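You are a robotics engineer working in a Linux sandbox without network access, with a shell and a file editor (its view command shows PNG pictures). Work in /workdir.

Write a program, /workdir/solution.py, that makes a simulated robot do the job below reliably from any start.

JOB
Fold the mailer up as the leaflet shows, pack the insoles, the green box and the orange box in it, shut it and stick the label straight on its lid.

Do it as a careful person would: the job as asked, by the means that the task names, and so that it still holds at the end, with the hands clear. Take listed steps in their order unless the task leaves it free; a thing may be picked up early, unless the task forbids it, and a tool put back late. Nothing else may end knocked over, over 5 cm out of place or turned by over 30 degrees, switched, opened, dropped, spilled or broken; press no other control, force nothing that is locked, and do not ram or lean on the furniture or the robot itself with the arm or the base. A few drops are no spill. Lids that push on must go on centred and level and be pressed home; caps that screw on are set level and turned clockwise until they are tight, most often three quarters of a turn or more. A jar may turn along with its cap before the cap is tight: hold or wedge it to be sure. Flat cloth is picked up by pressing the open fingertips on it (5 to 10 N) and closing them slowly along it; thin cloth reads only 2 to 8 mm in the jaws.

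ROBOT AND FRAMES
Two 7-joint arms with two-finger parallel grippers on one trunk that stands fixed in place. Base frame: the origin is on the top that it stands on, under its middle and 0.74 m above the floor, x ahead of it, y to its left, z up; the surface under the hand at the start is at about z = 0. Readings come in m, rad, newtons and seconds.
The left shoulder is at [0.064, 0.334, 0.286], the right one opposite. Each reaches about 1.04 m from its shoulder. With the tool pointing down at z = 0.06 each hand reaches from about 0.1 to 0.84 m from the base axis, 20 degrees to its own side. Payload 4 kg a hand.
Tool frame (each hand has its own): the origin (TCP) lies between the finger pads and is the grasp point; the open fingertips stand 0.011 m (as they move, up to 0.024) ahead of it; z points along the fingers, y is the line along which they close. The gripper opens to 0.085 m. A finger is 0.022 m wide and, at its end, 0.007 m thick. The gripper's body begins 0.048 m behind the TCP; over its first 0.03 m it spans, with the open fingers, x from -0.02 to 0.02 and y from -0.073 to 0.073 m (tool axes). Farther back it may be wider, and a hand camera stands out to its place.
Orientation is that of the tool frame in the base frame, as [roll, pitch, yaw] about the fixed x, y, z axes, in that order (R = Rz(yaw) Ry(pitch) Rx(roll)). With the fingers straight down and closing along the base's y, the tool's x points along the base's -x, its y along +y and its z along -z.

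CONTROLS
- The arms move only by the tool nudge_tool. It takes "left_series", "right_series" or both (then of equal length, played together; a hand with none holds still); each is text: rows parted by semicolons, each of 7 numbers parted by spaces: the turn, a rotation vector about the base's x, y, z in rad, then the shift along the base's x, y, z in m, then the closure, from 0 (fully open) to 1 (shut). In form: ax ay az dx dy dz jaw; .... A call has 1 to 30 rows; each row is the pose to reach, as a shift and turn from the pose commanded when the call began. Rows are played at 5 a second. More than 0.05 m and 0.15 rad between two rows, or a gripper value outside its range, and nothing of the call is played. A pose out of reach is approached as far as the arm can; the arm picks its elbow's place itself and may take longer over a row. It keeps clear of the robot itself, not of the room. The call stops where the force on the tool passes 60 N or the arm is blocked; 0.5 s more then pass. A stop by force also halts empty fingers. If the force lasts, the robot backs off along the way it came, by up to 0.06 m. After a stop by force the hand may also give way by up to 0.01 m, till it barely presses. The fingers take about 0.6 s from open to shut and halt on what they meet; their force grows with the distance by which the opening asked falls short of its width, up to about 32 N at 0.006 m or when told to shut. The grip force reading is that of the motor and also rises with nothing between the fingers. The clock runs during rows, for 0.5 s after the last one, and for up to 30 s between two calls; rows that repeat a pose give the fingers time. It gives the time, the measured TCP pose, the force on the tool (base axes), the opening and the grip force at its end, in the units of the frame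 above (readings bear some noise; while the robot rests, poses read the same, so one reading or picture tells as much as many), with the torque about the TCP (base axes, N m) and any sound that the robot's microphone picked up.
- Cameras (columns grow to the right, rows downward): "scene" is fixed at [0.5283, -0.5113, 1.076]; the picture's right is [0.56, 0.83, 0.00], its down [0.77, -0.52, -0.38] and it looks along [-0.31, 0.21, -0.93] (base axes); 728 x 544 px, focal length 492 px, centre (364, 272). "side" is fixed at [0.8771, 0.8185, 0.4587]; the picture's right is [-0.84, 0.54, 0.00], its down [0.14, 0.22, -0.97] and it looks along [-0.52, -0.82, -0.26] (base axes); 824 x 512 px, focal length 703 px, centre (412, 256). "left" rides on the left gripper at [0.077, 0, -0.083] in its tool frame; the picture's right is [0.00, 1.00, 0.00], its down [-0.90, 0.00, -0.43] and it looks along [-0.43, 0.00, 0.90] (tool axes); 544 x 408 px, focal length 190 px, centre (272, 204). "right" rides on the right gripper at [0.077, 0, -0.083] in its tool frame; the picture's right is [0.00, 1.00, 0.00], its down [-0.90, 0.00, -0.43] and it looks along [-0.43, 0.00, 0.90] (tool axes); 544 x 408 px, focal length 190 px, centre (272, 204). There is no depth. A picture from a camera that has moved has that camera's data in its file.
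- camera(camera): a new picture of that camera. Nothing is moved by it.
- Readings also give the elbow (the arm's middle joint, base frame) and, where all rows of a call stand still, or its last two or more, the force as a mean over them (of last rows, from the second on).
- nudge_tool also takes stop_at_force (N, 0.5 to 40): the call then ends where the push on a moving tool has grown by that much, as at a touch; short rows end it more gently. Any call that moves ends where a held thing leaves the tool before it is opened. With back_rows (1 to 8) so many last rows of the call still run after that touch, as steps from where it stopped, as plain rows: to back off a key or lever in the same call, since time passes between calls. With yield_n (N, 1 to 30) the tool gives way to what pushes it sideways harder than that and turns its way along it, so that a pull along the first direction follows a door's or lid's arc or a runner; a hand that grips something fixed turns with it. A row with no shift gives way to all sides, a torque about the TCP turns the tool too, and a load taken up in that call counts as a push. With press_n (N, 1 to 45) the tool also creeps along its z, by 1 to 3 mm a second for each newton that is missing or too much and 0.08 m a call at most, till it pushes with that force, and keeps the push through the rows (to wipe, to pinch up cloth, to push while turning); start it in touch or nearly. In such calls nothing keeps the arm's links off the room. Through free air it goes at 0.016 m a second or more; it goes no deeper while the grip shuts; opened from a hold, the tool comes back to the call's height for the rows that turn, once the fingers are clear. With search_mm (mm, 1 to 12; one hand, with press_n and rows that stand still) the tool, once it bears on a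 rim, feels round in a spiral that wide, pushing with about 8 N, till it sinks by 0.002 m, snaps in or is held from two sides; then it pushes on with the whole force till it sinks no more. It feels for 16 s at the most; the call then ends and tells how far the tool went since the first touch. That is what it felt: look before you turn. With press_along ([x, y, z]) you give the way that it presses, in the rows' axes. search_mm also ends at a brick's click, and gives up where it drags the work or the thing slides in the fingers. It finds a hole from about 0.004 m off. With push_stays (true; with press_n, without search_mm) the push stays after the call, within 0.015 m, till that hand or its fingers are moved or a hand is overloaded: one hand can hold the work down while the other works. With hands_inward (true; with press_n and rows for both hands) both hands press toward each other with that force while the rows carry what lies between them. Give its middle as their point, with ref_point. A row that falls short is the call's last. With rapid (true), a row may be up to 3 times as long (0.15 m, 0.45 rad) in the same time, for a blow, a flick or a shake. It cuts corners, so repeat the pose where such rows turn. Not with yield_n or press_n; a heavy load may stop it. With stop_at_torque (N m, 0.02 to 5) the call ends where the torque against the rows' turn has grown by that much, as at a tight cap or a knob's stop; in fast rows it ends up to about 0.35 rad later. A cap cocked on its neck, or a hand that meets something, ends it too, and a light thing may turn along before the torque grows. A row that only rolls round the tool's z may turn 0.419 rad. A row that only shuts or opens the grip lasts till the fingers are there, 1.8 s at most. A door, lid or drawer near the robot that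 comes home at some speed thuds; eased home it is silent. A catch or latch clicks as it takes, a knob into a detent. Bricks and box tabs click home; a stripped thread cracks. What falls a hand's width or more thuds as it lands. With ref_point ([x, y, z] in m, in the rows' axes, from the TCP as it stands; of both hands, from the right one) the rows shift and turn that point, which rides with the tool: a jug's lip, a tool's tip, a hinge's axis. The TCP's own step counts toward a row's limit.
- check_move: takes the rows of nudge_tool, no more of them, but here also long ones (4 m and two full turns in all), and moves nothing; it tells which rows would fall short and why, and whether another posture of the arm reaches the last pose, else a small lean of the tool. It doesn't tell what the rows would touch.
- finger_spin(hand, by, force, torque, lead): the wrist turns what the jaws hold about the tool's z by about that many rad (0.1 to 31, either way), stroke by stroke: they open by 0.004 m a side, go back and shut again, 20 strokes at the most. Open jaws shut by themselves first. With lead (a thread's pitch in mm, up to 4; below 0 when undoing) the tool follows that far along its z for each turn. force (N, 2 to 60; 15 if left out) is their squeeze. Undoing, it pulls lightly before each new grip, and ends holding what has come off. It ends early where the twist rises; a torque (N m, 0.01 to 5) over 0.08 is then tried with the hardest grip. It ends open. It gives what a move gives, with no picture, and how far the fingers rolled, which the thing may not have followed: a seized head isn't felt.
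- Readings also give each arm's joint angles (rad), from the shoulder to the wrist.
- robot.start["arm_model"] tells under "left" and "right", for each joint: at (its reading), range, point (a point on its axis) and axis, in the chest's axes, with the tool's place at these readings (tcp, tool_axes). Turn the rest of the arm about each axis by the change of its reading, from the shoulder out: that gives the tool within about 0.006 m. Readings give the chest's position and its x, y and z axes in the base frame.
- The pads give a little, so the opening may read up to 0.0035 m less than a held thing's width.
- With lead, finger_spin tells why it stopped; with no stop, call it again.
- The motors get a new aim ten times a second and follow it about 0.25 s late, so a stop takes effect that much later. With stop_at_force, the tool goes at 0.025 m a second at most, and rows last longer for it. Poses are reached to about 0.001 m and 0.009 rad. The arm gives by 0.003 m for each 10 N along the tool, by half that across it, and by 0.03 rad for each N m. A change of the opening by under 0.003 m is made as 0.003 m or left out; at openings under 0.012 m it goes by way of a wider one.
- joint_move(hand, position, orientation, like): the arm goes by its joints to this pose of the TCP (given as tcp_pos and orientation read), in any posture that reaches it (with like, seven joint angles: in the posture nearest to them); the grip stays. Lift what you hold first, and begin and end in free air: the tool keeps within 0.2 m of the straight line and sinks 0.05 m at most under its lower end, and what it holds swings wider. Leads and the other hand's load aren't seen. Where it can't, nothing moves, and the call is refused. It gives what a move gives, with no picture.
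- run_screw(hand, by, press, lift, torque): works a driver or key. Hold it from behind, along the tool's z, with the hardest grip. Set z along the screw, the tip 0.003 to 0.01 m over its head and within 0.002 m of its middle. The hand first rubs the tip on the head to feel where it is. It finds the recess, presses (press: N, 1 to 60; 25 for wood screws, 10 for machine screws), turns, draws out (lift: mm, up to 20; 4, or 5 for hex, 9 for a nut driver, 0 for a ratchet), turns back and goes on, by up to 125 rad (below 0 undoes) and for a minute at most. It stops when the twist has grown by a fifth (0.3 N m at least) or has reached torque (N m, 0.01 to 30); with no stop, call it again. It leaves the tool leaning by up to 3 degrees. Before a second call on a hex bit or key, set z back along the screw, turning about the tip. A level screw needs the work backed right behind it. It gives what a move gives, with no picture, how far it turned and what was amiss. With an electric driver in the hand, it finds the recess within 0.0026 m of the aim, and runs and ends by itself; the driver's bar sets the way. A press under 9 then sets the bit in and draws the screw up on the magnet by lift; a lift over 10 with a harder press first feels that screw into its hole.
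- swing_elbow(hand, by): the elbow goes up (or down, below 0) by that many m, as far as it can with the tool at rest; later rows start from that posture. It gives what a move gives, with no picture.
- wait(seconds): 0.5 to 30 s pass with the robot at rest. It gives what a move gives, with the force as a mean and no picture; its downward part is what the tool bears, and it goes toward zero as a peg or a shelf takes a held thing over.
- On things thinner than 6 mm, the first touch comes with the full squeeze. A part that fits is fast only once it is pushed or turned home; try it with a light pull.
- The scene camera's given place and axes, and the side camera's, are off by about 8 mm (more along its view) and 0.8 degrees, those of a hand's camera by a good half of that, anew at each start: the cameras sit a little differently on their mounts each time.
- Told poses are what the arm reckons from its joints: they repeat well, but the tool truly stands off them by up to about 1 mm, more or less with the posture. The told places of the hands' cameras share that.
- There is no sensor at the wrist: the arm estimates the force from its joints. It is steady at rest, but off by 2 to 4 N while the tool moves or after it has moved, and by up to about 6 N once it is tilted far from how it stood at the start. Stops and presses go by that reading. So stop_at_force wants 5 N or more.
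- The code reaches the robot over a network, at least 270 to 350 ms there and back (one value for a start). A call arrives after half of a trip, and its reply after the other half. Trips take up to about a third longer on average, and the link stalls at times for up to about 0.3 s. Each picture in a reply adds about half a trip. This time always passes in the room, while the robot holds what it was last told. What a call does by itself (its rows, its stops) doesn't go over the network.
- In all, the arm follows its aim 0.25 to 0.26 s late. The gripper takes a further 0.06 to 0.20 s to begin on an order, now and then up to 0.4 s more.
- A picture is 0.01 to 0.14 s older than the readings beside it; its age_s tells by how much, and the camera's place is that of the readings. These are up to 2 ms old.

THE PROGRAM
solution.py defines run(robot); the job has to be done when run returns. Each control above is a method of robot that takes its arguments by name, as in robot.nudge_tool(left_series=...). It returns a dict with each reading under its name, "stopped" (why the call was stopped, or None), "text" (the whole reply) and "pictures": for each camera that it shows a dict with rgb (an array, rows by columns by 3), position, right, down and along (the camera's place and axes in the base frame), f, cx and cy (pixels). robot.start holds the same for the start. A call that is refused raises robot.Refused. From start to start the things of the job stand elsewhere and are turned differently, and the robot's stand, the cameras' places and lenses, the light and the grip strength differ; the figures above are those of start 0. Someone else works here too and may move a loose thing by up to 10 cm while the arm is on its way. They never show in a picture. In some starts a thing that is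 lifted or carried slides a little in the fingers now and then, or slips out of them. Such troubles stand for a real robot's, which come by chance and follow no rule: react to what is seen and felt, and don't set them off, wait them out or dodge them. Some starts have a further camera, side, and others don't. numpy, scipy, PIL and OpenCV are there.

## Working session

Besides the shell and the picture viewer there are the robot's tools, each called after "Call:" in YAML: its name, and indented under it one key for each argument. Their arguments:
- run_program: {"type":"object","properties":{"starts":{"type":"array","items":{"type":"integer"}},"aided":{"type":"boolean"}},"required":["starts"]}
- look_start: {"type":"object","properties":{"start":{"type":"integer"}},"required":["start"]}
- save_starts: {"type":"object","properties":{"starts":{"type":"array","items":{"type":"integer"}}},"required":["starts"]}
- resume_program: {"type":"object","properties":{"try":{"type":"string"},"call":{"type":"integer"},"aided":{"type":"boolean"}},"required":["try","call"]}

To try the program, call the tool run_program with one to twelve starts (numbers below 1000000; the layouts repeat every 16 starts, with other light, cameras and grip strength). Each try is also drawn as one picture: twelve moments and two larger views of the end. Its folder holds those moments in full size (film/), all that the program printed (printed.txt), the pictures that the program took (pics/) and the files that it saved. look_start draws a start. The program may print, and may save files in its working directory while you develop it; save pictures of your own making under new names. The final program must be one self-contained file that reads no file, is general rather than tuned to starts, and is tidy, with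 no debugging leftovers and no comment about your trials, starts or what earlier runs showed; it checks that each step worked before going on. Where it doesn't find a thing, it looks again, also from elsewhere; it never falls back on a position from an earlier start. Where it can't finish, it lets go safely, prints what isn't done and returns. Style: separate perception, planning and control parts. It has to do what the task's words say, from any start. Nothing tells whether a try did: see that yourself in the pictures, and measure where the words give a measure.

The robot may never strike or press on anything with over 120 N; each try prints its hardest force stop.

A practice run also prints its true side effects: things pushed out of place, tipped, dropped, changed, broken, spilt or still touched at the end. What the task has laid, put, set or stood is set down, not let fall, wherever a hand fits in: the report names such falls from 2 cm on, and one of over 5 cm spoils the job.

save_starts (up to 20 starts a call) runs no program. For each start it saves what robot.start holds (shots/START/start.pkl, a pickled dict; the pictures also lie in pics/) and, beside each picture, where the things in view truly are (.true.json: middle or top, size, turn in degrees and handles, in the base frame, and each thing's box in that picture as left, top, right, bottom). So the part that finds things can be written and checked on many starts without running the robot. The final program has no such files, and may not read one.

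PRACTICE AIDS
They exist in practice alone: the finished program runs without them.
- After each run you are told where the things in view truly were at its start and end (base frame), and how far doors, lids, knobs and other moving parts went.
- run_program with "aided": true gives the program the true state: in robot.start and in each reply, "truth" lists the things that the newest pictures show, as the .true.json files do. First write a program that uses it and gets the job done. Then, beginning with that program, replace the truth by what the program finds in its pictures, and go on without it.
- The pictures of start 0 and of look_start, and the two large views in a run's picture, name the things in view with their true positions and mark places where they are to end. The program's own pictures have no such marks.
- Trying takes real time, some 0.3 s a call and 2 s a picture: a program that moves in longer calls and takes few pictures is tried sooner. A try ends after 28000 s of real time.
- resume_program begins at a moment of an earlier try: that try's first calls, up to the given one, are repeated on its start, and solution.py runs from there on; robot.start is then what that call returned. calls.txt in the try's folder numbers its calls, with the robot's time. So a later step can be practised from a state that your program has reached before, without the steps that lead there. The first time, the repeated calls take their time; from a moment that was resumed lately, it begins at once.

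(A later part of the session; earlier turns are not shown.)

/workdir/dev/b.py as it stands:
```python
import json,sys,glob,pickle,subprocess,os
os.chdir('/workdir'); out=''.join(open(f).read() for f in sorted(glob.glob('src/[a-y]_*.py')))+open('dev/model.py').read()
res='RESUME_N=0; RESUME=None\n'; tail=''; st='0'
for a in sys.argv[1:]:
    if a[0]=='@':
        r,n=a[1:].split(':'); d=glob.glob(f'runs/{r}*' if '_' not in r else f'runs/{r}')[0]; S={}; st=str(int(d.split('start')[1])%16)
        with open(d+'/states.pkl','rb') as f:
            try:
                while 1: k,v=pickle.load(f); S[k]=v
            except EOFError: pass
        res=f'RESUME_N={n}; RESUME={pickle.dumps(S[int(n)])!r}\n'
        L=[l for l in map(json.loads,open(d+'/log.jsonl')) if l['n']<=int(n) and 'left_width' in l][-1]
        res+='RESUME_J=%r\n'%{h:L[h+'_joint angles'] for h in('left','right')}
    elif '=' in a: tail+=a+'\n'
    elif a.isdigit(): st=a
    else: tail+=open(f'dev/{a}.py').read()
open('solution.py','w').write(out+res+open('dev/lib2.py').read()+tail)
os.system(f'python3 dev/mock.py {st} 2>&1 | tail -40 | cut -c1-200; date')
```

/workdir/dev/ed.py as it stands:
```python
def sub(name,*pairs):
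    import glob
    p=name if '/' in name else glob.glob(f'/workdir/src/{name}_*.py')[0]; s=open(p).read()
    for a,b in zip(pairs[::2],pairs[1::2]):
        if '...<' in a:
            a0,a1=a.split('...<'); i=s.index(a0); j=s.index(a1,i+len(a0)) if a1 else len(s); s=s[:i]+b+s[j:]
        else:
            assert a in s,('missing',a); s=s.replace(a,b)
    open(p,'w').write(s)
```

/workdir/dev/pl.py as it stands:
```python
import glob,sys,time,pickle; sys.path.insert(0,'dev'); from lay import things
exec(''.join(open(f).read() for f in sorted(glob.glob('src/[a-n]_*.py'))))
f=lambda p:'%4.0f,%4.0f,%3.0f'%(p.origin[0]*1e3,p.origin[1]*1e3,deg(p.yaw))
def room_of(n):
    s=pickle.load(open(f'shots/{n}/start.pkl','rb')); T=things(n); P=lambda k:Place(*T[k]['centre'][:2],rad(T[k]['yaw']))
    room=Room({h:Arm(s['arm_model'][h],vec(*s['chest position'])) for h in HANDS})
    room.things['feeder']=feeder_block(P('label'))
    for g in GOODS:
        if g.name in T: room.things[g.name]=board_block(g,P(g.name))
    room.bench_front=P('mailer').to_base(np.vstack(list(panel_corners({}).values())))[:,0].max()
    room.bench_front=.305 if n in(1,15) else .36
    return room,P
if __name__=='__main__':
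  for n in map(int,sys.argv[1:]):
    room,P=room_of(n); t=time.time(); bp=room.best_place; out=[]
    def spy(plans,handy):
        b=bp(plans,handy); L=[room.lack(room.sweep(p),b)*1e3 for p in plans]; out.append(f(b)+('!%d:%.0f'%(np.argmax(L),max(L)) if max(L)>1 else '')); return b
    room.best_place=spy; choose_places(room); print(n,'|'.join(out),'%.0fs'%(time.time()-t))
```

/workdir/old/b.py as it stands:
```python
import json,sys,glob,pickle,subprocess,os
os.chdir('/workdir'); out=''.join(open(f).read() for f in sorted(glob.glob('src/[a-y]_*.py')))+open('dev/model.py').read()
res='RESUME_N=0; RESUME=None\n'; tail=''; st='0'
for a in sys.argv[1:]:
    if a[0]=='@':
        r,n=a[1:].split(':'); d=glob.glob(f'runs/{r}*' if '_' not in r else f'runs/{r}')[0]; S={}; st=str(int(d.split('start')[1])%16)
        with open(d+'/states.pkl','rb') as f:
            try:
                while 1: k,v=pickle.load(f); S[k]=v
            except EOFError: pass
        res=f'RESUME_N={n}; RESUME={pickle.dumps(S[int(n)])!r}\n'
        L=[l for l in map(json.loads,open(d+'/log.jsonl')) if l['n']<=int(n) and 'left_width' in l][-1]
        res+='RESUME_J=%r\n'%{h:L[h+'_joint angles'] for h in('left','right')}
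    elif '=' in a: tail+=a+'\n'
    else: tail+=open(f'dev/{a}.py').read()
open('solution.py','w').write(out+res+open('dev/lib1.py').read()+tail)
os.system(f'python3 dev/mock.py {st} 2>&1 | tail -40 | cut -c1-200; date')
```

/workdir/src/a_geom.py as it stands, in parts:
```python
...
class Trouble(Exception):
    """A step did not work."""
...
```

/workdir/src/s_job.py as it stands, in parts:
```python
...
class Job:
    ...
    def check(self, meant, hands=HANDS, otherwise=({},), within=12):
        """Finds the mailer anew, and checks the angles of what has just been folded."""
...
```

```bash
cd /workdir && for r in 045 046 047; do echo "# $r"; head -30 runs/${r}_start0/printed.txt | cut -c1-220; done; grep -n "def pack" -A22 dev/x3.py | cut -c1-240
```

```text
# 045
[105] travel t254 M(254,-117,2|102|0) F=90 K=21 Ef+=89 Eb+=89 O+=90 T+=92 I+=87 T-=92 |l F(0,0,9) e(-1,-0,3) |l w2.9 
[106] open_lid t260 B=89 
[107] travel t261 Ef-=89 I-=88 
[109] unclamp t265 M(252,-116,2|103|0) L=-24 |l w29.9 
[111] travel t267 Eb-=89 O-=90 
width 0.026
[115] pack t276 |r w26.0 
  STOP 120 stopped in row 11 (right hand): the force on the tool changed by as much as was asked; the commanded pose now lies on the row's line, as far along as the tool g
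[120] pack t288 M(253,-122,2|103|0) 
down [0.0476 0.0002 0.0112] {'name': 'insoles', 'centre': [0.253, -0.118, 0.015], 'size': [0.139, 0.05, 0.016], 'yaw': -71.0, 'tilt': 2, 'foot_top_z': [0.005, 0.025]}
[122] pack t292 M(255,-114,1|102|0) |r w34.1 
laid [0.0242 0.0044 0.066 ] {'name': 'insoles', 'centre': [0.246, -0.091, 0.066], 'size': [0.139, 0.05, 0.016], 'yaw': -66.0, 'tilt': 59, 'foot_top_z': [0.0, 0.131]}
[126] pack t301 |r w56.7 
width 0.0533
[127] pack t303 |r w53.3 
[129] travel t311 M(243,-120,2|93|0) 
  STOP 132 stopped in row 2 (right hand): the force on the tool changed by as much as was asked; the commanded pose now lies on the row's line, as far along as the tool go
down [-0.0003 -0.0006  0.0595] {'name': 'green box', 'centre': [0.256, -0.114, 0.058], 'size': [0.075, 0.054, 0.016], 'yaw': 102.0, 'tilt': 1, 'foot_top_z': [0.049, 0.066]}
[134] pack t317 |r w60.8 
laid [ 0.0002 -0.013   0.031 ] {'name': 'green box', 'centre': [0.256, -0.118, 0.031], 'size': [0.075, 0.054, 0.016], 'yaw': 103.0, 'tilt': 35, 'foot_top_z': [0.003, 0.059]}
width 0.0452
[140] pack t330 |r w45.2 
[142] travel t339 M(235,-124,2|89|0) 
[144] pack t340 |r F(-2,1,9) e(-1,0,3) 
  STOP 145 stopped in row 2 (right hand): the force on the tool changed by as much as was asked; the commanded pose now lies on the row's line, as far along as the tool go
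down [-0.0003 -0.0001  0.0616] {'name': 'orange box', 'centre': [0.243, -0.118, 0.06], 'size': [0.07, 0.046, 0.016], 'yaw': 94.0, 'tilt': 0, 'foot_top_z': [0.052, 0.068]}
[147] pack t344 |r w52.0 
laid [-0.0482 -0.0185  0.027 ] {'name': 'orange box', 'centre': [0.252, -0.172, 0.027], 'size': [0.07, 0.046, 0.016], 'yaw': 91.0, 'tilt': 27, 'foot_top_z': [0.003, 0.051]}
[148] end t344 M(235,-123,2|89|0) F=89 B=89 L=-24 K=20 O+=90 T+=92 I+=88 T-=91 I-=88 
# 046
[108] unclamp t262 M(253,-116,2|102|0) F=90 B=89 L=-24 Ef+=89 O+=90 T+=92 I+=87 Ef-=89 I-=88 |l w2.9 
[109] unclamp t264 M(255,-169,2|90|0) T-=92 
[110] unclamp t266 |l w29.9 
[112] travel t270 O-=90 
width 0.0255
[115] pack t279 |r w25.5 
  STOP 117 stopped in row 8 (right hand): the held thing left the tool; the commanded pose is now the measured one
  TXT 117 heard: thud
TROUBLE a move through free air was stopped: stopped in row 8 (right hand): the held thing left the tool; the commanded pose is now the measured one
[117] end t283 M(254,-169,2|90|0) Ef+=89 O+=90 T+=92 I+=87 O-=90 T-=92 |r w0.0 
# 047
[113] travel t274 M(254,-169,2|90|0) F=90 L=-23 K=21 Ef+=89 O+=90 T+=92 I+=87 |r w62.4 
[114] pack t277 |r w53.6 
width 0.0273
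[115] pack t279 |r w27.3 
[117] travel t288 B=89 Ef-=89 O-=90 T-=92 I-=88 
down [-0.0166  0.0006  0.0346]
[120] pack t295 |r w59.5 
laid [-0.001   0.0011  0.011 ] 95.0 0
width 0.0533
[124] pack t307 |r w53.3 
down [-0.0001  0.0003  0.0399]
[129] pack t322 M(251,-169,2|91|0) |r w66.8 
laid [ 0.001 -0.     0.027] 91.0 0
[131] travel t329 |r w58.5 
[132] pack t332 |r w49.7 
width 0.0452
[133] pack t334 |r w45.2 
down [-0.0001 -0.0001  0.0398]
[138] pack t348 |r w60.8 
laid [ 0.001 -0.     0.043] 91.0 0
[140] travel t352 Eb-=89 
[142] hold t356 |l F(1,4,11) e(-1,1,5) 
[143] hold t357 |l F(3,5,22) e(-2,2,10) 
  TXT 147 right hand out of reach, approached as far as the arm can: row 1 (row 1: the arm would meet the robot's body; short by 0.024 m and 0.0 rad)
TROUBLE out of reach
[147] end t364 M(252,-169,2|91|0) F=90 B=89 L=-24 K=21 Ef+=90 O+=90 T+=92 I+=87 |l F(2,5,21) e(-2,1,10) |r w70.5 
9:def pack(j,name,along,free,tilt=0,depth=0.011):
10-    rig=j.rig; h='right'; t=j.s.truth[name]; P=Place(*t['centre'][:2],rad(t['yaw'])); w=t['size'][1]
11-    opts=[]
12-    for cam in(X,-X):
13-        for lean in range(-40,41,5):
14-            W=leaning(lean,0,cam); G=Pose(vec(along,0,0.025-depth+0.4*abs(W[2,0])*PAD_HALF_WIDTH),W,w+0.014); g=P.carry([G])[0]
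15-            if min(rig.arms[h].slack(g),rig.arms[h].slack(g.shifted(0.05*Z)))<0.005 or abs(rig.arms[h].roll(g))>2.7: continue
16-            for flip in(0,np.pi):
17-                R=turn(Z,flip)@turn(Y,rad(tilt))
18-                D=Pose(turn(Z,flip)@(G.tip*[1,1,0])+Z*{'insoles':0.034,'green box':0.040,'orange box':0.040}[name],R@W,0); d=j.M.carry([D])[0]
19-                if rig.arms[h].slack(d)<0.005 or abs(rig.arms[h].roll(d))>2.7: continue
20-                opts.append((abs(lean)/10+abs(rig.arms[h].roll(g))*0.3+abs(rig.arms[h].roll(g)-rig.arms[h].roll(d))*0.3,g,d))
21-    _,g,d=min(opts,key=lambda o:o[0])
22-    rig.travel(right=[Pose(j.M.to_base(mm(-200,-30,120)),rig.aim[h].axes,w),g.at_height(0.10)])
23-    rig.move(h,[0.15,g.shifted(0.02*Z),0.06,g,g.opened(w+0.003)]); rig.move(h,[Pose.from_tcp(g.opened(w).tcp,g.axes,0)])
24-    w=float(rig.read(h,'width')); print('width',w)
25-    if w<0.01: w=0.05
26-    tight=lambda p:Pose.from_tcp(p.opened(w).tcp,p.axes,0)
27-    rig.move(h,[tight(g.at_height(0.10))],0.12); rig.travel(right=[tight(d.at_height(0.10).shifted(j.M.axes@mm(-200,-30,0))),tight(d.at_height(0.10))])
28-    rig.move(h,[tight(d.at_height(0.06))],0.1); rig.move(h,[tight(d)],0.025,stop_at_force=6)
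29-    print('down',j.M.to_own(rig.pose(h).tip)); rig.settle(h)
30-    o=Pose.from_tcp(rig.aim[h].tcp,d.axes,free)
31-    rig.move(h,[o,o,o,0.04,o.shifted(0.02*Z).opened(free+0.008),0.2,o.at_height(0.11).opened(free+0.008)]); rig.look(h); j.locate()
```

```bash
cd /workdir && PYTHONPATH=dev python3 - <<'E'
from ed import sub
sub('h',"        meant = outcomes[0]\n","        fresh = set().union(*outcomes)\n","{**folds, **outcome}, meant)","{**folds, **outcome}, fresh)","{**folds, **meant}, meant, widely","{**folds, **outcomes[0]}, fresh, widely","for name in meant}","for name in fresh}",
"and the angles of the folds that were meant to change.","and the angles of the folds that may have changed.")
sub('s',"        amiss = {name: angle...<        if moved >",'''        amiss = [name for name in meant if abs(angles[name] - meant[name]) > within]
        self.folds.update(angles if amiss else meant)
        if amiss:
            raise Trouble("; ".join(f"the fold {name} is at {angles[name]:.0f} degrees" for name in amiss))
''','self.check({"lid": 89, "tuck": 92}, otherwise=[sprung_back, flap_outside], within=7.5)','self.check({"lid": 89}, ["right"], [sprung_back, flap_outside], within=7)')
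E
python3 dev/b.py real 3; python3 dev/pl.py 1 15 3
```

```text
CLOSE lift_edge:lift 0.008 0.011
0:22 1:55 2:99 3:145 4:159 5:173 6:187 7:214 8:230 9:245 10:264 11:266 [266] t523 M(228,-204,115) 
mock ok, t 523
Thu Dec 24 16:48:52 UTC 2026
1  280,-160, 90| 251,-168, 94| 254,-224, 90!3:14| 244,-118,103| 255,-120,103| 255,-160, 92| 255,-150,112| 255,-180, 88| 250,-150,108 6s
15  280,-160, 90| 251,-168, 94!1:1| 254,-224, 90| 244,-118,103| 255,-120,103| 255,-160, 92| 255,-150,112| 255,-180, 88| 250,-150,108 6s
3  280,-160, 90| 280,-160, 90| 284,-166, 85| 255,-120,103| 255,-120,103| 255,-160, 92| 255,-150,112| 255,-180, 80| 250,-150,108 9s
```

Call:
run_program:
  starts: [100001,200003,300004,400005,500006,600009,700011,800013,900014]
  aided: true

```text
start 100001: the program ran to its end; ended at 852 s after 333 calls; force stops 0; side effects: none; picture: runs/064_start100001/film.png
truly, at the start (base frame, m): mailer middle [0.157, -0.172, 0.002], turned 106.0 degrees; insoles middle [0.182, -0.628, 0.017], turned -173.0 degrees; mailer inside top [0.153, -0.173, 0.003], turned 106.0 degrees; green box middle [0.173, -0.548, 0.017], turned -173.0 degrees; orange box middle [0.163, -0.463, 0.017], turned -173.0 degrees; label middle [0.107, 0.163, 0.075], turned 62.0 degrees; work t-shirt middle [-0.102, -0.782, 0.048], its own corners (two of the hem, then the upper outer ends) [[-0.111, -0.688, 0.008], [-0.083, -0.792, 0.006], [-0.231, -0.701, 0.016], [-0.043, -0.713, 0.005]], the middle of its top edge [-0.135, -0.892, 0.008], 12% lying open; goods board middle [0.173, -0.553, 0.005], turned -173.0 degrees; laundry tub middle [-0.125, -0.79, 0.043], turned -180.0 degrees
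truly, at the end (base frame, m): mailer middle [0.228, -0.183, 0.002], turned 112.0 degrees; insoles middle [0.233, -0.18, 0.011], turned -64.0 degrees; mailer inside top [0.225, -0.184, 0.003], turned 112.0 degrees; green box middle [0.231, -0.18, 0.027], turned -68.0 degrees; orange box middle [0.231, -0.181, 0.043], turned -67.0 degrees; label middle [0.23, -0.165, 0.1], turned 111.0 degrees; mailer tuck flap middle [0.282, -0.161, 0.12], turned to 18.6 degrees (shut 90.0, open 0.0); mailer lid middle [0.221, -0.186, 0.088], turned to 56.3 degrees (shut 90.0, open 0.0); mailer left wall top middle [0.262, -0.267, 0.063], turned to 90.0 degrees (shut 90.0, open 0.0); mailer left lid wing middle [0.262, -0.257, 0.069], turned to 90.9 degrees (shut 90.0, open 0.0); mailer right lid wing middle [0.202, -0.105, 0.069], turned to 90.6 degrees (shut 90.0, open 0.0); mailer front wall middle [0.274, -0.165, 0.032], turned to 89.4 degrees (shut 90.0, open 0.0); mailer right wall top middle [0.195, -0.099, 0.063], turned to 85.0 degrees (shut 90.0, open 0.0); mailer left outer wall middle [0.263, -0.27, 0.032], turned to 89.6 degrees (shut 90.0, open 0.0); mailer left inner wall middle [0.26, -0.263, 0.033], turned to 89.3 degrees (shut 90.0, open 0.0); mailer left front ear middle [0.287, -0.256, 0.031], turned to 89.8 degrees (shut 90.0, open 0.0)
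truly, parts that move: mailer left inner wall turns from 90 (shut) to 0 (open) degrees: -0 at the start, -0 to 111.5 on the way, 89.3 at the end; mailer left wall top turns from 90 (shut) to 0 (open) degrees: -0 at the start, -1.4 to 99 on the way, 90 at the end; mailer left front ear turns from 90 (shut) to 0 (open) degrees: -0 at the start, -25.9 to 163.4 on the way, 89.8 at the end; mailer left outer wall turns from 90 (shut) to 0 (open) degrees: -0 at the start, -0.1 to 90.6 on the way, 89.6 at the end; mailer left back ear turns from 90 (shut) to 0 (open) degrees: 0 at the start, -29.8 to 164.1 on the way, 89.9 at the end; mailer right front ear turns from 90 (shut) to 0 (open) degrees: -0 at the start, -25.9 to 158.4 on the way, 89.4 at the end; mailer front wall turns from 90 (shut) to 0 (open) degrees: 0 at the start, 0 to 145.7 on the way, 89.4 at the end; mailer right outer wall turns from 90 (shut) to 0 (open) degrees: -0 at the start, -0 to 90.5 on the way, 89.6 at the end
0:23   LOOK 27 bring:comes 0.43:66 0.43:66 err -0.6,0.6,-0.1
1:57   LOOK 86 fold_side:roll.looks 0.38:29 0.34:28 err -0.4,3.0,0.1
2:113 3:160 4:174 5:188 6:206 7:233 8:249   STOP 262 crease:relax row 5 (left hand): the held thing left the tool; the commanded pose is now the 
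  LOOK 266 shut:looks 0.56:25 0.57:24 0.57:28 err 0.6,-1.9,-0.7 K74/16 L92/56
9:266   LOOK 275 stick_label:other_looks 0.26:20 0.30:21
  held -1.3,-1.9,-0.4  stuck 12.8,30.3,-2.3
The label does not lie on the middle of the lid.
10:285   LOOK 287 shut:looks 0.32:14 0.40:16 0.34:17 0.51:30 err 1.2,-0.4,-0.5 K80/12 L93/56
While trying to make sure that the lid stays shut: the mailer has moved
  LOOK 301 survey 0.38:50 0.38:50 err 1.0,0.1,-0.4
  LOOK 303 shut:looks 0.55:28 0.62:27 0.56:29 err 0.5,-0.5,-0.2 K115/12
While trying to make sure that the lid stays shut: the fold lid is at 55 degrees
  LOOK 317 survey 0.42:63 0.43:63 err 1.1,0.6,-0.4
  LOOK 333 shut:looks 0.57:31 0.56:29 0.57:31 err 1.0,-1.2,-0.8 K115/19 L91/56
11:333 [333] t851 M(228,-183,112) F89 B91 L56 K19 Ef+89 Eb+89 O+90 T+85 I+94 W+91 Ef-90 Eb-90 O-90 T-90 I-89 W-91
minsup 0.30 maxerr [1.2 3.  0.8]

start 200003: the program ran to its end; ended at 644 s after 273 calls; force stops 0; side effects: none; picture: runs/064_start200003/film.png
truly, at the start (base frame, m): mailer middle [0.228, -0.204, 0.002], turned 115.0 degrees; insoles middle [0.217, -0.56, 0.017], turned 1.0 degrees; mailer inside top [0.224, -0.206, 0.003], turned 115.0 degrees; green box middle [0.218, -0.641, 0.017], turned 1.0 degrees; orange box middle [0.22, -0.726, 0.017], turned 1.0 degrees; label middle [0.202, 0.146, 0.075], turned 61.0 degrees; mailer left inner wall middle [0.307, -0.377, 0.002], turned to -0.0 degrees (shut 90.0, open 0.0); mailer left wall top middle [0.293, -0.347, 0.002], turned to -0.0 degrees (shut 90.0, open 0.0); mailer left front ear middle [0.345, -0.273, 0.002], turned to -0.0 degrees (shut 90.0, open 0.0); mailer left outer wall middle [0.279, -0.317, 0.002], turned to -0.0 degrees (shut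 90.0, open 0.0); mailer left back ear middle [0.203, -0.338, 0.002], turned to 0.0 degrees (shut 90.0, open 0.0); mailer front wall middle [0.299, -0.171, 0.002], turned to 0.0 degrees (shut 90.0, open 0.0); goods board middle [0.218, -0.636, 0.005], turned 1.0 degrees; mailer right front ear middle [0.252, -0.07, 0.002], turned to -0.0 degrees (shut 90.0, open 0.0); mailer left lid wing middle [0.128, -0.364, 0.002], turned to 0.0 degrees (shut 90.0, open 0.0); mailer back wall middle [0.155, -0.237, 0.002], turned to -0.0 degrees (shut 90.0, open 0.0)
truly, at the end (base frame, m): mailer middle [0.251, -0.147, 0.002], turned 106.0 degrees; insoles middle [0.251, -0.147, 0.011], turned 110.0 degrees; mailer inside top [0.248, -0.148, 0.003], turned 106.0 degrees; green box middle [0.251, -0.145, 0.027], turned 106.0 degrees; orange box middle [0.251, -0.147, 0.043], turned 106.0 degrees; label middle [0.253, -0.147, 0.062], turned 104.0 degrees; mailer left wall top middle [0.276, -0.233, 0.063], turned to 83.7 degrees (shut 90.0, open 0.0); mailer left outer wall middle [0.277, -0.236, 0.032], turned to 89.6 degrees (shut 90.0, open 0.0); mailer left lid wing middle [0.272, -0.225, 0.038], turned to 91.3 degrees (shut 90.0, open 0.0); mailer left inner wall middle [0.275, -0.23, 0.034], turned to 95.6 degrees (shut 90.0, open 0.0); mailer right front ear middle [0.253, -0.052, 0.031], turned to 89.4 degrees (shut 90.0, open 0.0); mailer right wall top middle [0.226, -0.06, 0.063], turned to 78.0 degrees (shut 90.0, open 0.0); mailer left front ear middle [0.303, -0.225, 0.031], turned to 89.4 degrees (shut 90.0, open 0.0); mailer left back ear middle [0.25, -0.241, 0.03], turned to 89.4 degrees (shut 90.0, open 0.0); mailer right lid wing middle [0.227, -0.069, 0.038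], turned to 91.3 degrees (shut 90.0, open 0.0); mailer right inner wall middle [0.227, -0.064, 0.034], turned to 101.1 degrees (shut 90.0, open 0.0)
truly, parts that move: mailer left inner wall turns from 90 (shut) to 0 (open) degrees: -0 at the start, -0 to 118.4 on the way, 95.6 at the end; mailer left wall top turns from 90 (shut) to 0 (open) degrees: -0 at the start, -1.3 to 99 on the way, 83.7 at the end; mailer left front ear turns from 90 (shut) to 0 (open) degrees: -0 at the start, -23.9 to 164.8 on the way, 89.4 at the end; mailer left outer wall turns from 90 (shut) to 0 (open) degrees: -0 at the start, -0.1 to 90.5 on the way, 89.6 at the end; mailer left back ear turns from 90 (shut) to 0 (open) degrees: 0 at the start, -37.1 to 158.9 on the way, 89.4 at the end; mailer front wall turns from 90 (shut) to 0 (open) degrees: 0 at the start, 0 to 145 on the way, 89.2 at the end; mailer right front ear turns from 90 (shut) to 0 (open) degrees: -0 at the start, -23.9 to 165.3 on the way, 89.4 at the end; mailer left lid wing turns from 90 (shut) to 0 (open) degrees: 0 at the start, -22.5 to 159.5 on the way, 91.3 at the end
0:23 1:57   LOOK 96 roll_wall:roll.looks 0.63:51 0.48:39 err -0.2,0.5,-0.3 T+91/81
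2:102   LOOK 140 roll_wall:roll.looks 0.66:49 0.50:37 err 0.0,-0.5,-0.1 T-91/84
3:150 4:164 5:178 6:192 7:219 8:235   STOP 245 close_lid:guide row 13 (left hand): the held thing left the tool; the commanded pose is now the
  LOOK 252 shut:looks 0.68:41 0.68:35 0.46:30 err -0.5,0.2,-0.0 K76/89
9:252   held -0.4,0.0,-1.9  stuck 0.3,-0.6,-1.8
10:271 11:273 [273] t644 M(251,-147,106) F89 B91 L91 K88 Ef+89 Eb+89 O+90 T+78 I+101 W+91 Ef-89 Eb-89 O-90 T-84 I-96 W-91
minsup 0.47 maxerr [1.3 1.2 0.5]

start 300004: the program ran to its end; ended at 662 s after 275 calls; force stops 0; side effects: none; picture: runs/064_start300004/film.png
truly, at the start (base frame, m): mailer middle [0.222, -0.276, 0.002], turned 87.0 degrees; insoles middle [0.086, -0.572, 0.017], turned 68.0 degrees; mailer inside top [0.218, -0.276, 0.003], turned 87.0 degrees; green box middle [0.161, -0.602, 0.017], turned 68.0 degrees; orange box middle [0.24, -0.634, 0.017], turned 68.0 degrees; label middle [0.204, 0.139, 0.075], turned 88.0 degrees; work t-shirt middle [-0.052, -0.882, 0.048], its own corners (two of the hem, then the upper outer ends) [[-0.061, -0.788, 0.008], [-0.033, -0.892, 0.006], [-0.181, -0.801, 0.016], [0.007, -0.813, 0.005]], the middle of its top edge [-0.085, -0.992, 0.008], 12% lying open; laundry tub middle [-0.075, -0.89, 0.043], turned -180.0 degrees; goods board middle [0.157, -0.601, 0.005], turned 68.0 degrees; mailer right front ear middle [0.305, -0.168, 0.002], turned to -0.0 degrees (shut 90.0, open 0.0); mailer left inner wall middle [0.214, -0.467, 0.002], turned to -0.0 degrees (shut 90.0, open 0.0)
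truly, at the end (base frame, m): mailer middle [0.251, -0.147, 0.002], turned 106.0 degrees; insoles middle [0.252, -0.149, 0.011], turned -68.0 degrees; mailer inside top [0.247, -0.148, 0.003], turned 106.0 degrees; green box middle [0.252, -0.149, 0.027], turned 106.0 degrees; orange box middle [0.251, -0.149, 0.043], turned 106.0 degrees; label middle [0.251, -0.148, 0.063], turned 104.0 degrees; mailer left wall top middle [0.276, -0.233, 0.063], turned to 84.9 degrees (shut 90.0, open 0.0); mailer left outer wall middle [0.277, -0.237, 0.032], turned to 89.6 degrees (shut 90.0, open 0.0); mailer left lid wing middle [0.273, -0.226, 0.039], turned to 90.2 degrees (shut 90.0, open 0.0); mailer left inner wall middle [0.275, -0.23, 0.033], turned to 94.4 degrees (shut 90.0, open 0.0); mailer right front ear middle [0.253, -0.052, 0.031], turned to 89.4 degrees (shut 90.0, open 0.0); mailer right wall top middle [0.226, -0.06, 0.063], turned to 81.3 degrees (shut 90.0, open 0.0); mailer left front ear middle [0.303, -0.225, 0.031], turned to 89.6 degrees (shut 90.0, open 0.0); mailer left back ear middle [0.25, -0.241, 0.03], turned to 89.5 degrees (shut 90.0, open 0.0); mailer right lid wing middle [0.227, -0.069, 0.039], turned to 92.4 degrees (shut 90.0, open 0.0); mailer right inner wall middle [0.227, -0.064, 0.034], turned to 97.9 degrees (shut 90.0, open 0.0)
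truly, parts that move: mailer right front ear turns from 90 (shut) to 0 (open) degrees: -0 at the start, -27.5 to 160 on the way, 89.4 at the end; mailer left inner wall turns from 90 (shut) to 0 (open) degrees: -0 at the start, -0 to 107.9 on the way, 94.4 at the end; mailer left front ear turns from 90 (shut) to 0 (open) degrees: -0 at the start, -27.5 to 167 on the way, 89.6 at the end; mailer left wall top turns from 90 (shut) to 0 (open) degrees: -0 at the start, -1.2 to 98.6 on the way, 84.9 at the end; mailer left outer wall turns from 90 (shut) to 0 (open) degrees: -0 at the start, -0.1 to 90.5 on the way, 89.6 at the end; mailer front wall turns from 90 (shut) to 0 (open) degrees: 0 at the start, 0 to 146.3 on the way, 89.2 at the end; mailer left back ear turns from 90 (shut) to 0 (open) degrees: 0 at the start, -33.6 to 159.8 on the way, 89.5 at the end; mailer back wall turns from 90 (shut) to 0 (open) degrees: -0 at the start, -0 to 149.8 on the way, 91.2 at the end
0:23 1:57   LOOK 97 roll_wall:roll.looks 0.59:47 0.46:36 err -1.5,0.9,-0.3 T+91/81
2:103 3:152 4:166 5:180 6:194 7:221 8:237   STOP 247 close_lid:guide row 13 (left hand): the held thing left the tool; the commanded pose is now the
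  LOOK 254 shut:looks 0.64:38 0.65:33 0.45:28 err 1.4,-0.9,-0.1 K76/90
9:254   held -2.8,-0.8,-2.3  stuck 0.2,0.3,-2.6
10:273 11:275 [275] t661 M(251,-147,106) F89 B91 L91 K89 Ef+89 Eb+89 O+90 T+81 I+98 W+92 Ef-90 Eb-90 O-90 T-85 I-94 W-90
minsup 0.49 maxerr [2.3 1.8 0.5]

start 400005: the program ran to its end; ended at 701 s after 293 calls; force stops 1, the hardest at 60 N; side effects: none; picture: runs/064_start400005/film.png
truly, at the start (base frame, m): mailer middle [0.187, -0.134, 0.002], turned 55.0 degrees; insoles middle [0.249, -0.485, 0.017], turned -14.0 degrees; mailer inside top [0.183, -0.131, 0.003], turned 55.0 degrees; green box middle [0.23, -0.563, 0.017], turned -14.0 degrees; orange box middle [0.21, -0.645, 0.017], turned -14.0 degrees; label middle [0.2, 0.146, 0.075], turned 88.0 degrees; work t-shirt middle [-0.052, -0.782, 0.048], its own corners (two of the hem, then the upper outer ends) [[-0.061, -0.688, 0.008], [-0.033, -0.792, 0.006], [-0.181, -0.701, 0.016], [0.007, -0.713, 0.005]], the middle of its top edge [-0.085, -0.892, 0.008], 12% lying open; goods board middle [0.231, -0.558, 0.005], turned -14.0 degrees; laundry tub middle [-0.075, -0.79, 0.043], turned -180.0 degrees; mailer right front ear middle [0.315, -0.088, 0.002], turned to -0.0 degrees (shut 90.0, open 0.0); mailer right inner wall middle [0.297, 0.022, 0.002], turned to -0.0 degrees (shut 90.0, open 0.0); mailer right wall top middle [0.278, -0.005, 0.002], turned to -0.0 degrees (shut 90.0, open 0.0); mailer right outer wall middle [0.259, -0.033, 0.002], turned to -0.0 degrees (shut 90.0, open 0.0)
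truly, at the end (base frame, m): mailer middle [0.253, -0.143, 0.002], turned 106.0 degrees; insoles middle [0.254, -0.143, 0.011], turned 110.0 degrees; mailer inside top [0.25, -0.144, 0.003], turned 106.0 degrees; green box middle [0.254, -0.142, 0.027], turned 106.0 degrees; orange box middle [0.253, -0.142, 0.043], turned 106.0 degrees; label middle [0.253, -0.142, 0.062], turned 103.0 degrees; mailer left wall top middle [0.278, -0.23, 0.063], turned to 88.3 degrees (shut 90.0, open 0.0); mailer right wall top middle [0.229, -0.056, 0.063], turned to 84.0 degrees (shut 90.0, open 0.0); mailer right front ear middle [0.256, -0.048, 0.031], turned to 89.4 degrees (shut 90.0, open 0.0); mailer left outer wall middle [0.279, -0.233, 0.032], turned to 89.6 degrees (shut 90.0, open 0.0); mailer left lid wing middle [0.274, -0.222, 0.038], turned to 91.0 degrees (shut 90.0, open 0.0); mailer left inner wall middle [0.277, -0.226, 0.033], turned to 91.0 degrees (shut 90.0, open 0.0); mailer left front ear middle [0.305, -0.222, 0.031], turned to 89.6 degrees (shut 90.0, open 0.0); mailer left back ear middle [0.252, -0.237, 0.03], turned to 89.9 degrees (shut 90.0, open 0.0); mailer right lid wing middle [0.23, -0.065, 0.038], turned to 91.2 degrees (shut 90.0, open 0.0); mailer right inner wall middle [0.23, -0.06, 0.034], turned to 95.2 degrees (shut 90.0, open 0.0)
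truly, parts that move: mailer right front ear turns from 90 (shut) to 0 (open) degrees: -0 at the start, -25.7 to 162.5 on the way, 89.4 at the end; mailer right inner wall turns from 90 (shut) to 0 (open) degrees: -0 at the start, -0 to 116.3 on the way, 95.2 at the end; mailer right wall top turns from 90 (shut) to 0 (open) degrees: -0 at the start, -0 to 98.6 on the way, 84 at the end; mailer right outer wall turns from 90 (shut) to 0 (open) degrees: -0 at the start, -0 to 90.5 on the way, 89.6 at the end; mailer left front ear turns from 90 (shut) to 0 (open) degrees: -0 at the start, -25.7 to 164.6 on the way, 89.6 at the end; mailer front wall turns from 90 (shut) to 0 (open) degrees: 0 at the start, 0 to 145.7 on the way, 89.2 at the end; mailer left inner wall turns from 90 (shut) to 0 (open) degrees: -0 at the start, -0 to 113.3 on the way, 91 at the end; mailer left wall top turns from 90 (shut) to 0 (open) degrees: -0 at the start, -1.3 to 98.9 on the way, 88.3 at the end
  STOP 15 lift_edge:lift row 9 (left hand): the force on the tool passed its limit at 60 N (the readings
While trying to fold the front wall up: stopped in row 9 (left hand): the force on the tool passed its limit at 60 N (the readings are from after the stop); the commanded pose is now the measured one
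0:44 1:78   LOOK 117 roll_wall:roll.looks 0.66:52 0.51:40 err -0.6,0.0,-0.0 T+93/86
2:123   LOOK 161 roll_wall:roll.looks 0.67:50 0.53:39 err 0.2,0.4,0.1 I-96/90
3:171 4:185 5:199 6:213 7:240 8:256   LOOK 272 shut:looks 0.62:37 0.63:32 0.47:27 err 0.9,-0.2,-0.2 K76/88
9:272   held -1.3,-0.2,-1.2  stuck 4.2,-4.5,-3.9
10:291 11:293 [293] t700 M(253,-143,106) F89 B91 L92 K88 Ef+89 Eb+89 O+90 T+84 I+95 W+91 Ef-90 Eb-90 O-90 T-88 I-91 W-91
minsup 0.50 maxerr [1.4 2.3 0.8]

start 500006: the program ran to its end; ended at 714 s after 306 calls; force stops 0; side effects: none; picture: runs/064_start500006/film.png
truly, at the start (base frame, m): mailer middle [0.216, -0.17, 0.002], turned 72.0 degrees; insoles middle [0.242, -0.61, 0.017], turned -180.0 degrees; mailer inside top [0.212, -0.169, 0.003], turned 72.0 degrees; green box middle [0.242, -0.53, 0.017], turned -180.0 degrees; orange box middle [0.242, -0.445, 0.017], turned -180.0 degrees; label middle [0.25, 0.181, 0.075], turned 103.0 degrees; goods board middle [0.242, -0.535, 0.005], turned -180.0 degrees; mailer left front ear middle [0.257, -0.3, 0.002], turned to -0.0 degrees (shut 90.0, open 0.0); mailer left inner wall middle [0.159, -0.352, 0.002], turned to -0.0 degrees (shut 90.0, open 0.0); mailer left wall top middle [0.169, -0.321, 0.002], turned to -0.0 degrees (shut 90.0, open 0.0); mailer left outer wall middle [0.179, -0.288, 0.002], turned to -0.0 degrees (shut 90.0, open 0.0); mailer right front ear middle [0.324, -0.087, 0.002], turned to -0.0 degrees (shut 90.0, open 0.0); mailer front wall middle [0.292, -0.194, 0.002], turned to 0.0 degrees (shut 90.0, open 0.0); mailer left back ear middle [0.108, -0.253, 0.002], turned to 0.0 degrees (shut 90.0, open 0.0); mailer right inner wall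 middle [0.274, 0.012, 0.002], turned to -0.0 degrees (shut 90.0, open 0.0); mailer right wall top middle [0.264, -0.019, 0.002], turned to -0.0 degrees (shut 90.0, open 0.0)
truly, at the end (base frame, m): mailer middle [0.252, -0.147, 0.002], turned 106.0 degrees; insoles middle [0.254, -0.147, 0.011], turned -69.0 degrees; mailer inside top [0.248, -0.148, 0.003], turned 106.0 degrees; green box middle [0.253, -0.146, 0.027], turned -74.0 degrees; orange box middle [0.254, -0.148, 0.043], turned -74.0 degrees; label middle [0.253, -0.148, 0.062], turned 104.0 degrees; mailer left wall top middle [0.277, -0.234, 0.063], turned to 82.0 degrees (shut 90.0, open 0.0); mailer left outer wall middle [0.278, -0.237, 0.032], turned to 89.6 degrees (shut 90.0, open 0.0); mailer left lid wing middle [0.273, -0.226, 0.038], turned to 90.3 degrees (shut 90.0, open 0.0); mailer left inner wall middle [0.276, -0.23, 0.034], turned to 97.2 degrees (shut 90.0, open 0.0); mailer right front ear middle [0.254, -0.053, 0.031], turned to 89.4 degrees (shut 90.0, open 0.0); mailer right wall top middle [0.227, -0.06, 0.063], turned to 82.9 degrees (shut 90.0, open 0.0); mailer left front ear middle [0.304, -0.226, 0.031], turned to 89.8 degrees (shut 90.0, open 0.0); mailer left back ear middle [0.251, -0.241, 0.03], turned to 89.8 degrees (shut 90.0, open 0.0); mailer right lid wing middle [0.228, -0.069, 0.038], turned to 90.2 degrees (shut 90.0, open 0.0); mailer right inner wall middle [0.228, -0.064, 0.034], turned to 96.4 degrees (shut 90.0, open 0.0)
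truly, parts that move: mailer left front ear turns from 90 (shut) to 0 (open) degrees: -0 at the start, -26.2 to 165.8 on the way, 89.8 at the end; mailer left inner wall turns from 90 (shut) to 0 (open) degrees: -0 at the start, -0 to 107.6 on the way, 97.2 at the end; mailer left wall top turns from 90 (shut) to 0 (open) degrees: -0 at the start, -1.3 to 98.7 on the way, 82 at the end; mailer left outer wall turns from 90 (shut) to 0 (open) degrees: -0 at the start, -0.1 to 90.6 on the way, 89.6 at the end; mailer right front ear turns from 90 (shut) to 0 (open) degrees: -0 at the start, -26.2 to 160.1 on the way, 89.4 at the end; mailer front wall turns from 90 (shut) to 0 (open) degrees: 0 at the start, 0 to 145.8 on the way, 89.2 at the end; mailer left back ear turns from 90 (shut) to 0 (open) degrees: 0 at the start, -32.8 to 163.9 on the way, 89.8 at the end; mailer right inner wall turns from 90 (shut) to 0 (open) degrees: -0 at the start, -0 to 110.2 on the way, 96.4 at the end
0:23 1:57   LOOK 105 roll_wall:roll.looks 0.65:50 0.52:41 err -1.4,0.6,-0.1 T+90/84
2:112   STOP 146 roll_wall:roll.pinch row 2 (right hand): the held thing left the tool; the commanded pose is now the
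  LOOK 151 roll_wall:roll.looks 0.65:48 0.54:39 err -0.0,1.5,0.2 T-91/82
3:161 4:175   STOP 183 set_down row 4 (right hand): the held thing left the tool; the commanded pose is now the
  TXT 183 set_down heard: thud
While trying to pack the green box: it is not between the fingers
5:212 6:226 7:253 8:269   LOOK 285 shut:looks 0.64:36 0.67:32 0.47:29 err 0.4,0.9,0.3 K99/89 L84/91
9:285   held 0.0,-2.0,-2.4  stuck 0.2,-0.0,-2.2
10:304 11:306 [306] t714 M(252,-147,106) F89 B91 L91 K88 Ef+89 Eb+89 O+90 T+83 I+96 W+90 Ef-90 Eb-90 O-90 T-82 I-97 W-90
minsup 0.52 maxerr [2.1 1.7 0.5]

start 600009: the program ran to its end; ended at 677 s after 273 calls; force stops 0; side effects: none; picture: runs/064_start600009/film.png
truly, at the start (base frame, m): mailer middle [0.208, -0.274, 0.002], turned 117.0 degrees; insoles middle [0.094, -0.622, 0.017], turned 92.0 degrees; mailer inside top [0.205, -0.276, 0.003], turned 117.0 degrees; green box middle [0.175, -0.62, 0.017], turned 92.0 degrees; orange box middle [0.26, -0.618, 0.017], turned 92.0 degrees; label middle [0.201, 0.096, 0.075], turned 104.0 degrees; work t-shirt middle [-0.052, -0.882, 0.048], its own corners (two of the hem, then the upper outer ends) [[-0.061, -0.788, 0.008], [-0.033, -0.892, 0.006], [-0.181, -0.801, 0.016], [0.007, -0.813, 0.005]], the middle of its top edge [-0.085, -0.992, 0.008], 12% lying open; laundry tub middle [-0.075, -0.89, 0.043], turned -180.0 degrees; goods board middle [0.17, -0.62, 0.005], turned 92.0 degrees; mailer right front ear middle [0.227, -0.14, 0.002], turned to -0.0 degrees (shut 90.0, open 0.0); mailer front wall middle [0.279, -0.238, 0.002], turned to 0.0 degrees (shut 90.0, open 0.0); label feeder middle [0.153, 0.084, 0.038], turned 104.0 degrees; mailer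 right outer wall middle [0.151, -0.164, 0.002], turned to -0.0 degrees (shut 90.0, open 0.0); mailer right wall top middle [0.136, -0.134, 0.002], turned to -0.0 degrees (shut 90.0, open 0.0); mailer right inner wall middle [0.121, -0.105, 0.002], turned to -0.0 degrees (shut 90.0, open 0.0); mailer left front ear middle [0.329, -0.338, 0.002], turned to -0.0 degrees (shut 90.0, open 0.0)
truly, at the end (base frame, m): mailer middle [0.25, -0.148, 0.002], turned 107.0 degrees; insoles middle [0.252, -0.149, 0.011], turned -69.0 degrees; mailer inside top [0.247, -0.15, 0.003], turned 107.0 degrees; green box middle [0.252, -0.147, 0.027], turned -73.0 degrees; orange box middle [0.252, -0.148, 0.043], turned -74.0 degrees; label middle [0.253, -0.149, 0.062], turned 105.0 degrees; mailer left wall top middle [0.276, -0.235, 0.063], turned to 81.0 degrees (shut 90.0, open 0.0); mailer left outer wall middle [0.277, -0.238, 0.032], turned to 89.6 degrees (shut 90.0, open 0.0); mailer left lid wing middle [0.272, -0.227, 0.038], turned to 90.9 degrees (shut 90.0, open 0.0); mailer left inner wall middle [0.275, -0.231, 0.034], turned to 98.2 degrees (shut 90.0, open 0.0); mailer left front ear middle [0.303, -0.227, 0.031], turned to 89.8 degrees (shut 90.0, open 0.0); mailer left back ear middle [0.25, -0.242, 0.03], turned to 90.0 degrees (shut 90.0, open 0.0); mailer right front ear middle [0.252, -0.054, 0.031], turned to 89.4 degrees (shut 90.0, open 0.0); mailer right wall top middle [0.225, -0.062, 0.063], turned to 77.7 degrees (shut 90.0, open 0.0); mailer right lid wing middle [0.226, -0.071, 0.038], turned to 91.9 degrees (shut 90.0, open 0.0); mailer right inner wall middle [0.226, -0.066, 0.034], turned to 101.5 degrees (shut 90.0, open 0.0)
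truly, parts that move: mailer right front ear turns from 90 (shut) to 0 (open) degrees: -0 at the start, -19.6 to 164.1 on the way, 89.4 at the end; mailer front wall turns from 90 (shut) to 0 (open) degrees: 0 at the start, 0 to 143.5 on the way, 89.2 at the end; mailer right outer wall turns from 90 (shut) to 0 (open) degrees: -0 at the start, -0 to 90.5 on the way, 89.7 at the end; mailer right wall top turns from 90 (shut) to 0 (open) degrees: -0 at the start, -0 to 83.1 on the way, 77.7 at the end; mailer right inner wall turns from 90 (shut) to 0 (open) degrees: -0 at the start, -0 to 120.1 on the way, 101.5 at the end; mailer left front ear turns from 90 (shut) to 0 (open) degrees: -0 at the start, -19.6 to 163.4 on the way, 89.8 at the end; mailer left inner wall turns from 90 (shut) to 0 (open) degrees: -0 at the start, -0 to 120.1 on the way, 98.2 at the end; mailer left wall top turns from 90 (shut) to 0 (open) degrees: -0 at the start, -1.3 to 98.6 on the way, 81 at the end
0:23 1:57   LOOK 96 roll_wall:roll.looks 0.65:52 0.51:40 err 0.0,-1.4,0.2 T+92/81
2:102   LOOK 140 roll_wall:roll.looks 0.67:49 0.51:37 err -0.2,-1.4,-0.3 T-90/82
3:150 4:164 5:178 6:192   LOOK 196 fold_flaps:wall.comes 0.56:85 err -0.2,-2.5,-0.0
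7:219 8:235   STOP 245 close_lid:guide row 13 (left hand): the held thing left the tool; the commanded pose is now the
  LOOK 252 shut:looks 0.62:39 0.64:33 0.42:26 err -0.0,-1.3,-0.2 K98/88
9:252   held -2.2,-3.0,-1.8  stuck -0.6,-1.8,-1.7
10:271 11:273 [273] t676 M(250,-148,107) F89 B91 L92 K88 Ef+89 Eb+89 O+90 T+78 I+102 W+92 Ef-90 Eb-90 O-90 T-81 I-98 W-91
minsup 0.50 maxerr [2.  2.5 0.8]

start 700011: the program ran to its end; ended at 747 s after 304 calls; force stops 0; side effects: none; picture: runs/064_start700011/film.png
truly, at the start (base frame, m): mailer middle [0.221, -0.19, 0.002], turned 127.0 degrees; insoles middle [0.053, -0.553, 0.017], turned 78.0 degrees; mailer inside top [0.218, -0.193, 0.003], turned 127.0 degrees; green box middle [0.132, -0.57, 0.017], turned 78.0 degrees; orange box middle [0.215, -0.588, 0.017], turned 78.0 degrees; label middle [0.228, 0.147, 0.075], turned 83.0 degrees; work t-shirt middle [-0.052, -0.832, 0.048], its own corners (two of the hem, then the upper outer ends) [[-0.061, -0.738, 0.008], [-0.033, -0.842, 0.006], [-0.181, -0.751, 0.016], [0.007, -0.763, 0.005]], the middle of its top edge [-0.085, -0.942, 0.008], 12% lying open; laundry tub middle [-0.075, -0.84, 0.043], turned -180.0 degrees; mailer front wall middle [0.285, -0.143, 0.002], turned to 0.0 degrees (shut 90.0, open 0.0); mailer right front ear middle [0.217, -0.055, 0.002], turned to -0.0 degrees (shut 90.0, open 0.0); mailer left front ear middle [0.35, -0.233, 0.002], turned to -0.0 degrees (shut 90.0, open 0.0); mailer right outer wall middle [0.147, -0.091, 0.002], turned to -0.0 degrees (shut 90.0, open 0.0); goods board middle [0.127, -0.569, 0.005], turned 78.0 degrees; label feeder middle [0.179, 0.153, 0.038], turned 83.0 degrees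; mailer right wall top middle [0.127, -0.063, 0.002], turned to -0.0 degrees (shut 90.0, open 0.0); mailer left outer wall middle [0.295, -0.29, 0.002], turned to -0.0 degrees (shut 90.0, open 0.0)
truly, at the end (base frame, m): mailer middle [0.251, -0.147, 0.002], turned 107.0 degrees; insoles middle [0.253, -0.144, 0.011], turned 109.0 degrees; mailer inside top [0.247, -0.148, 0.003], turned 107.0 degrees; green box middle [0.252, -0.144, 0.027], turned -74.0 degrees; orange box middle [0.253, -0.145, 0.043], turned 106.0 degrees; label middle [0.252, -0.147, 0.063], turned 105.0 degrees; mailer left wall top middle [0.277, -0.233, 0.063], turned to 87.0 degrees (shut 90.0, open 0.0); mailer left outer wall middle [0.278, -0.237, 0.032], turned to 89.6 degrees (shut 90.0, open 0.0); mailer left lid wing middle [0.273, -0.226, 0.039], turned to 90.3 degrees (shut 90.0, open 0.0); mailer left inner wall middle [0.276, -0.23, 0.033], turned to 92.3 degrees (shut 90.0, open 0.0); mailer right front ear middle [0.252, -0.052, 0.031], turned to 89.4 degrees (shut 90.0, open 0.0); mailer right wall top middle [0.225, -0.06, 0.063], turned to 85.9 degrees (shut 90.0, open 0.0); mailer left front ear middle [0.303, -0.225, 0.031], turned to 89.8 degrees (shut 90.0, open 0.0); mailer left back ear middle [0.251, -0.241, 0.03], turned to 90.0 degrees (shut 90.0, open 0.0); mailer right lid wing middle [0.226, -0.069, 0.039], turned to 90.9 degrees (shut 90.0, open 0.0); mailer right outer wall middle [0.224, -0.057, 0.032], turned to 89.6 degrees (shut 90.0, open 0.0)
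truly, parts that move: mailer front wall turns from 90 (shut) to 0 (open) degrees: 0 at the start, 0 to 144.3 on the way, 89.3 at the end; mailer right front ear turns from 90 (shut) to 0 (open) degrees: -0 at the start, -21.9 to 161 on the way, 89.4 at the end; mailer left front ear turns from 90 (shut) to 0 (open) degrees: -0 at the start, -21.9 to 165.8 on the way, 89.8 at the end; mailer right outer wall turns from 90 (shut) to 0 (open) degrees: -0 at the start, -0 to 90.5 on the way, 89.6 at the end; mailer right wall top turns from 90 (shut) to 0 (open) degrees: -0 at the start, -0 to 99 on the way, 85.9 at the end; mailer left outer wall turns from 90 (shut) to 0 (open) degrees: -0 at the start, -0.1 to 90.6 on the way, 89.6 at the end; mailer left inner wall turns from 90 (shut) to 0 (open) degrees: -0 at the start, -0 to 113.6 on the way, 92.3 at the end; mailer left wall top turns from 90 (shut) to 0 (open) degrees: -0 at the start, -1.3 to 98.8 on the way, 87 at the end
0:23   LOOK 27 bring:comes 0.44:70 0.44:71 err -1.5,-0.1,-0.1
1:57 2:103 3:151   STOP 161 set_down row 4 (right hand): the held thing left the tool; the commanded pose is now the
While trying to pack the insoles: it does not lie in the mailer
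4:194 5:208 6:222 7:250 8:266   STOP 276 close_lid:guide row 13 (left hand): the held thing left the tool; the commanded pose is now the
  LOOK 283 shut:looks 0.64:35 0.63:33 0.44:29 err 0.5,-0.9,-0.3 K82/89
9:283   held -1.8,-0.2,-1.0  stuck 0.3,-0.5,-1.2
10:302 11:304 [304] t746 M(251,-147,107) F89 B91 L91 K89 Ef+89 Eb+89 O+90 T+86 I+93 W+91 Ef-90 Eb-90 O-90 T-87 I-92 W-90
minsup 0.44 maxerr [1.6 2.1 0.7]

start 800013: the program ran to its end; ended at 774 s after 341 calls; force stops 0; side effects: none; picture: runs/064_start800013/film.png
truly, at the start (base frame, m): mailer middle [0.214, -0.193, 0.002], turned 73.0 degrees; insoles middle [0.198, -0.72, 0.017], turned 178.0 degrees; mailer inside top [0.21, -0.192, 0.003], turned 73.0 degrees; green box middle [0.201, -0.64, 0.017], turned 178.0 degrees; orange box middle [0.204, -0.555, 0.017], turned 178.0 degrees; label middle [0.189, 0.149, 0.075], turned 75.0 degrees; mailer right inner wall middle [0.269, -0.01, 0.002], turned to -0.0 degrees (shut 90.0, open 0.0); mailer right front ear middle [0.321, -0.109, 0.002], turned to -0.0 degrees (shut 90.0, open 0.0); mailer right wall top middle [0.259, -0.042, 0.002], turned to -0.0 degrees (shut 90.0, open 0.0); mailer right outer wall middle [0.25, -0.074, 0.002], turned to -0.0 degrees (shut 90.0, open 0.0); goods board middle [0.201, -0.645, 0.005], turned 178.0 degrees; mailer right back ear middle [0.171, -0.064, 0.002], turned to 0.0 degrees (shut 90.0, open 0.0); mailer front wall middle [0.29, -0.216, 0.002], turned to 0.0 degrees (shut 90.0, open 0.0); work t-shirt middle [-0.052, -0.832, 0.048], its own corners (two of the hem, then the upper outer ends) [[-0.061, -0.738, 0.008], [-0.033, -0.842, 0.006], [-0.181, -0.751, 0.016], [0.007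, -0.763, 0.005]], the middle of its top edge [-0.085, -0.942, 0.008], 12% lying open; label feeder middle [0.141, 0.162, 0.038], turned 75.0 degrees; mailer right lid wing middle [0.093, -0.048, 0.002], turned to 0.0 degrees (shut 90.0, open 0.0)
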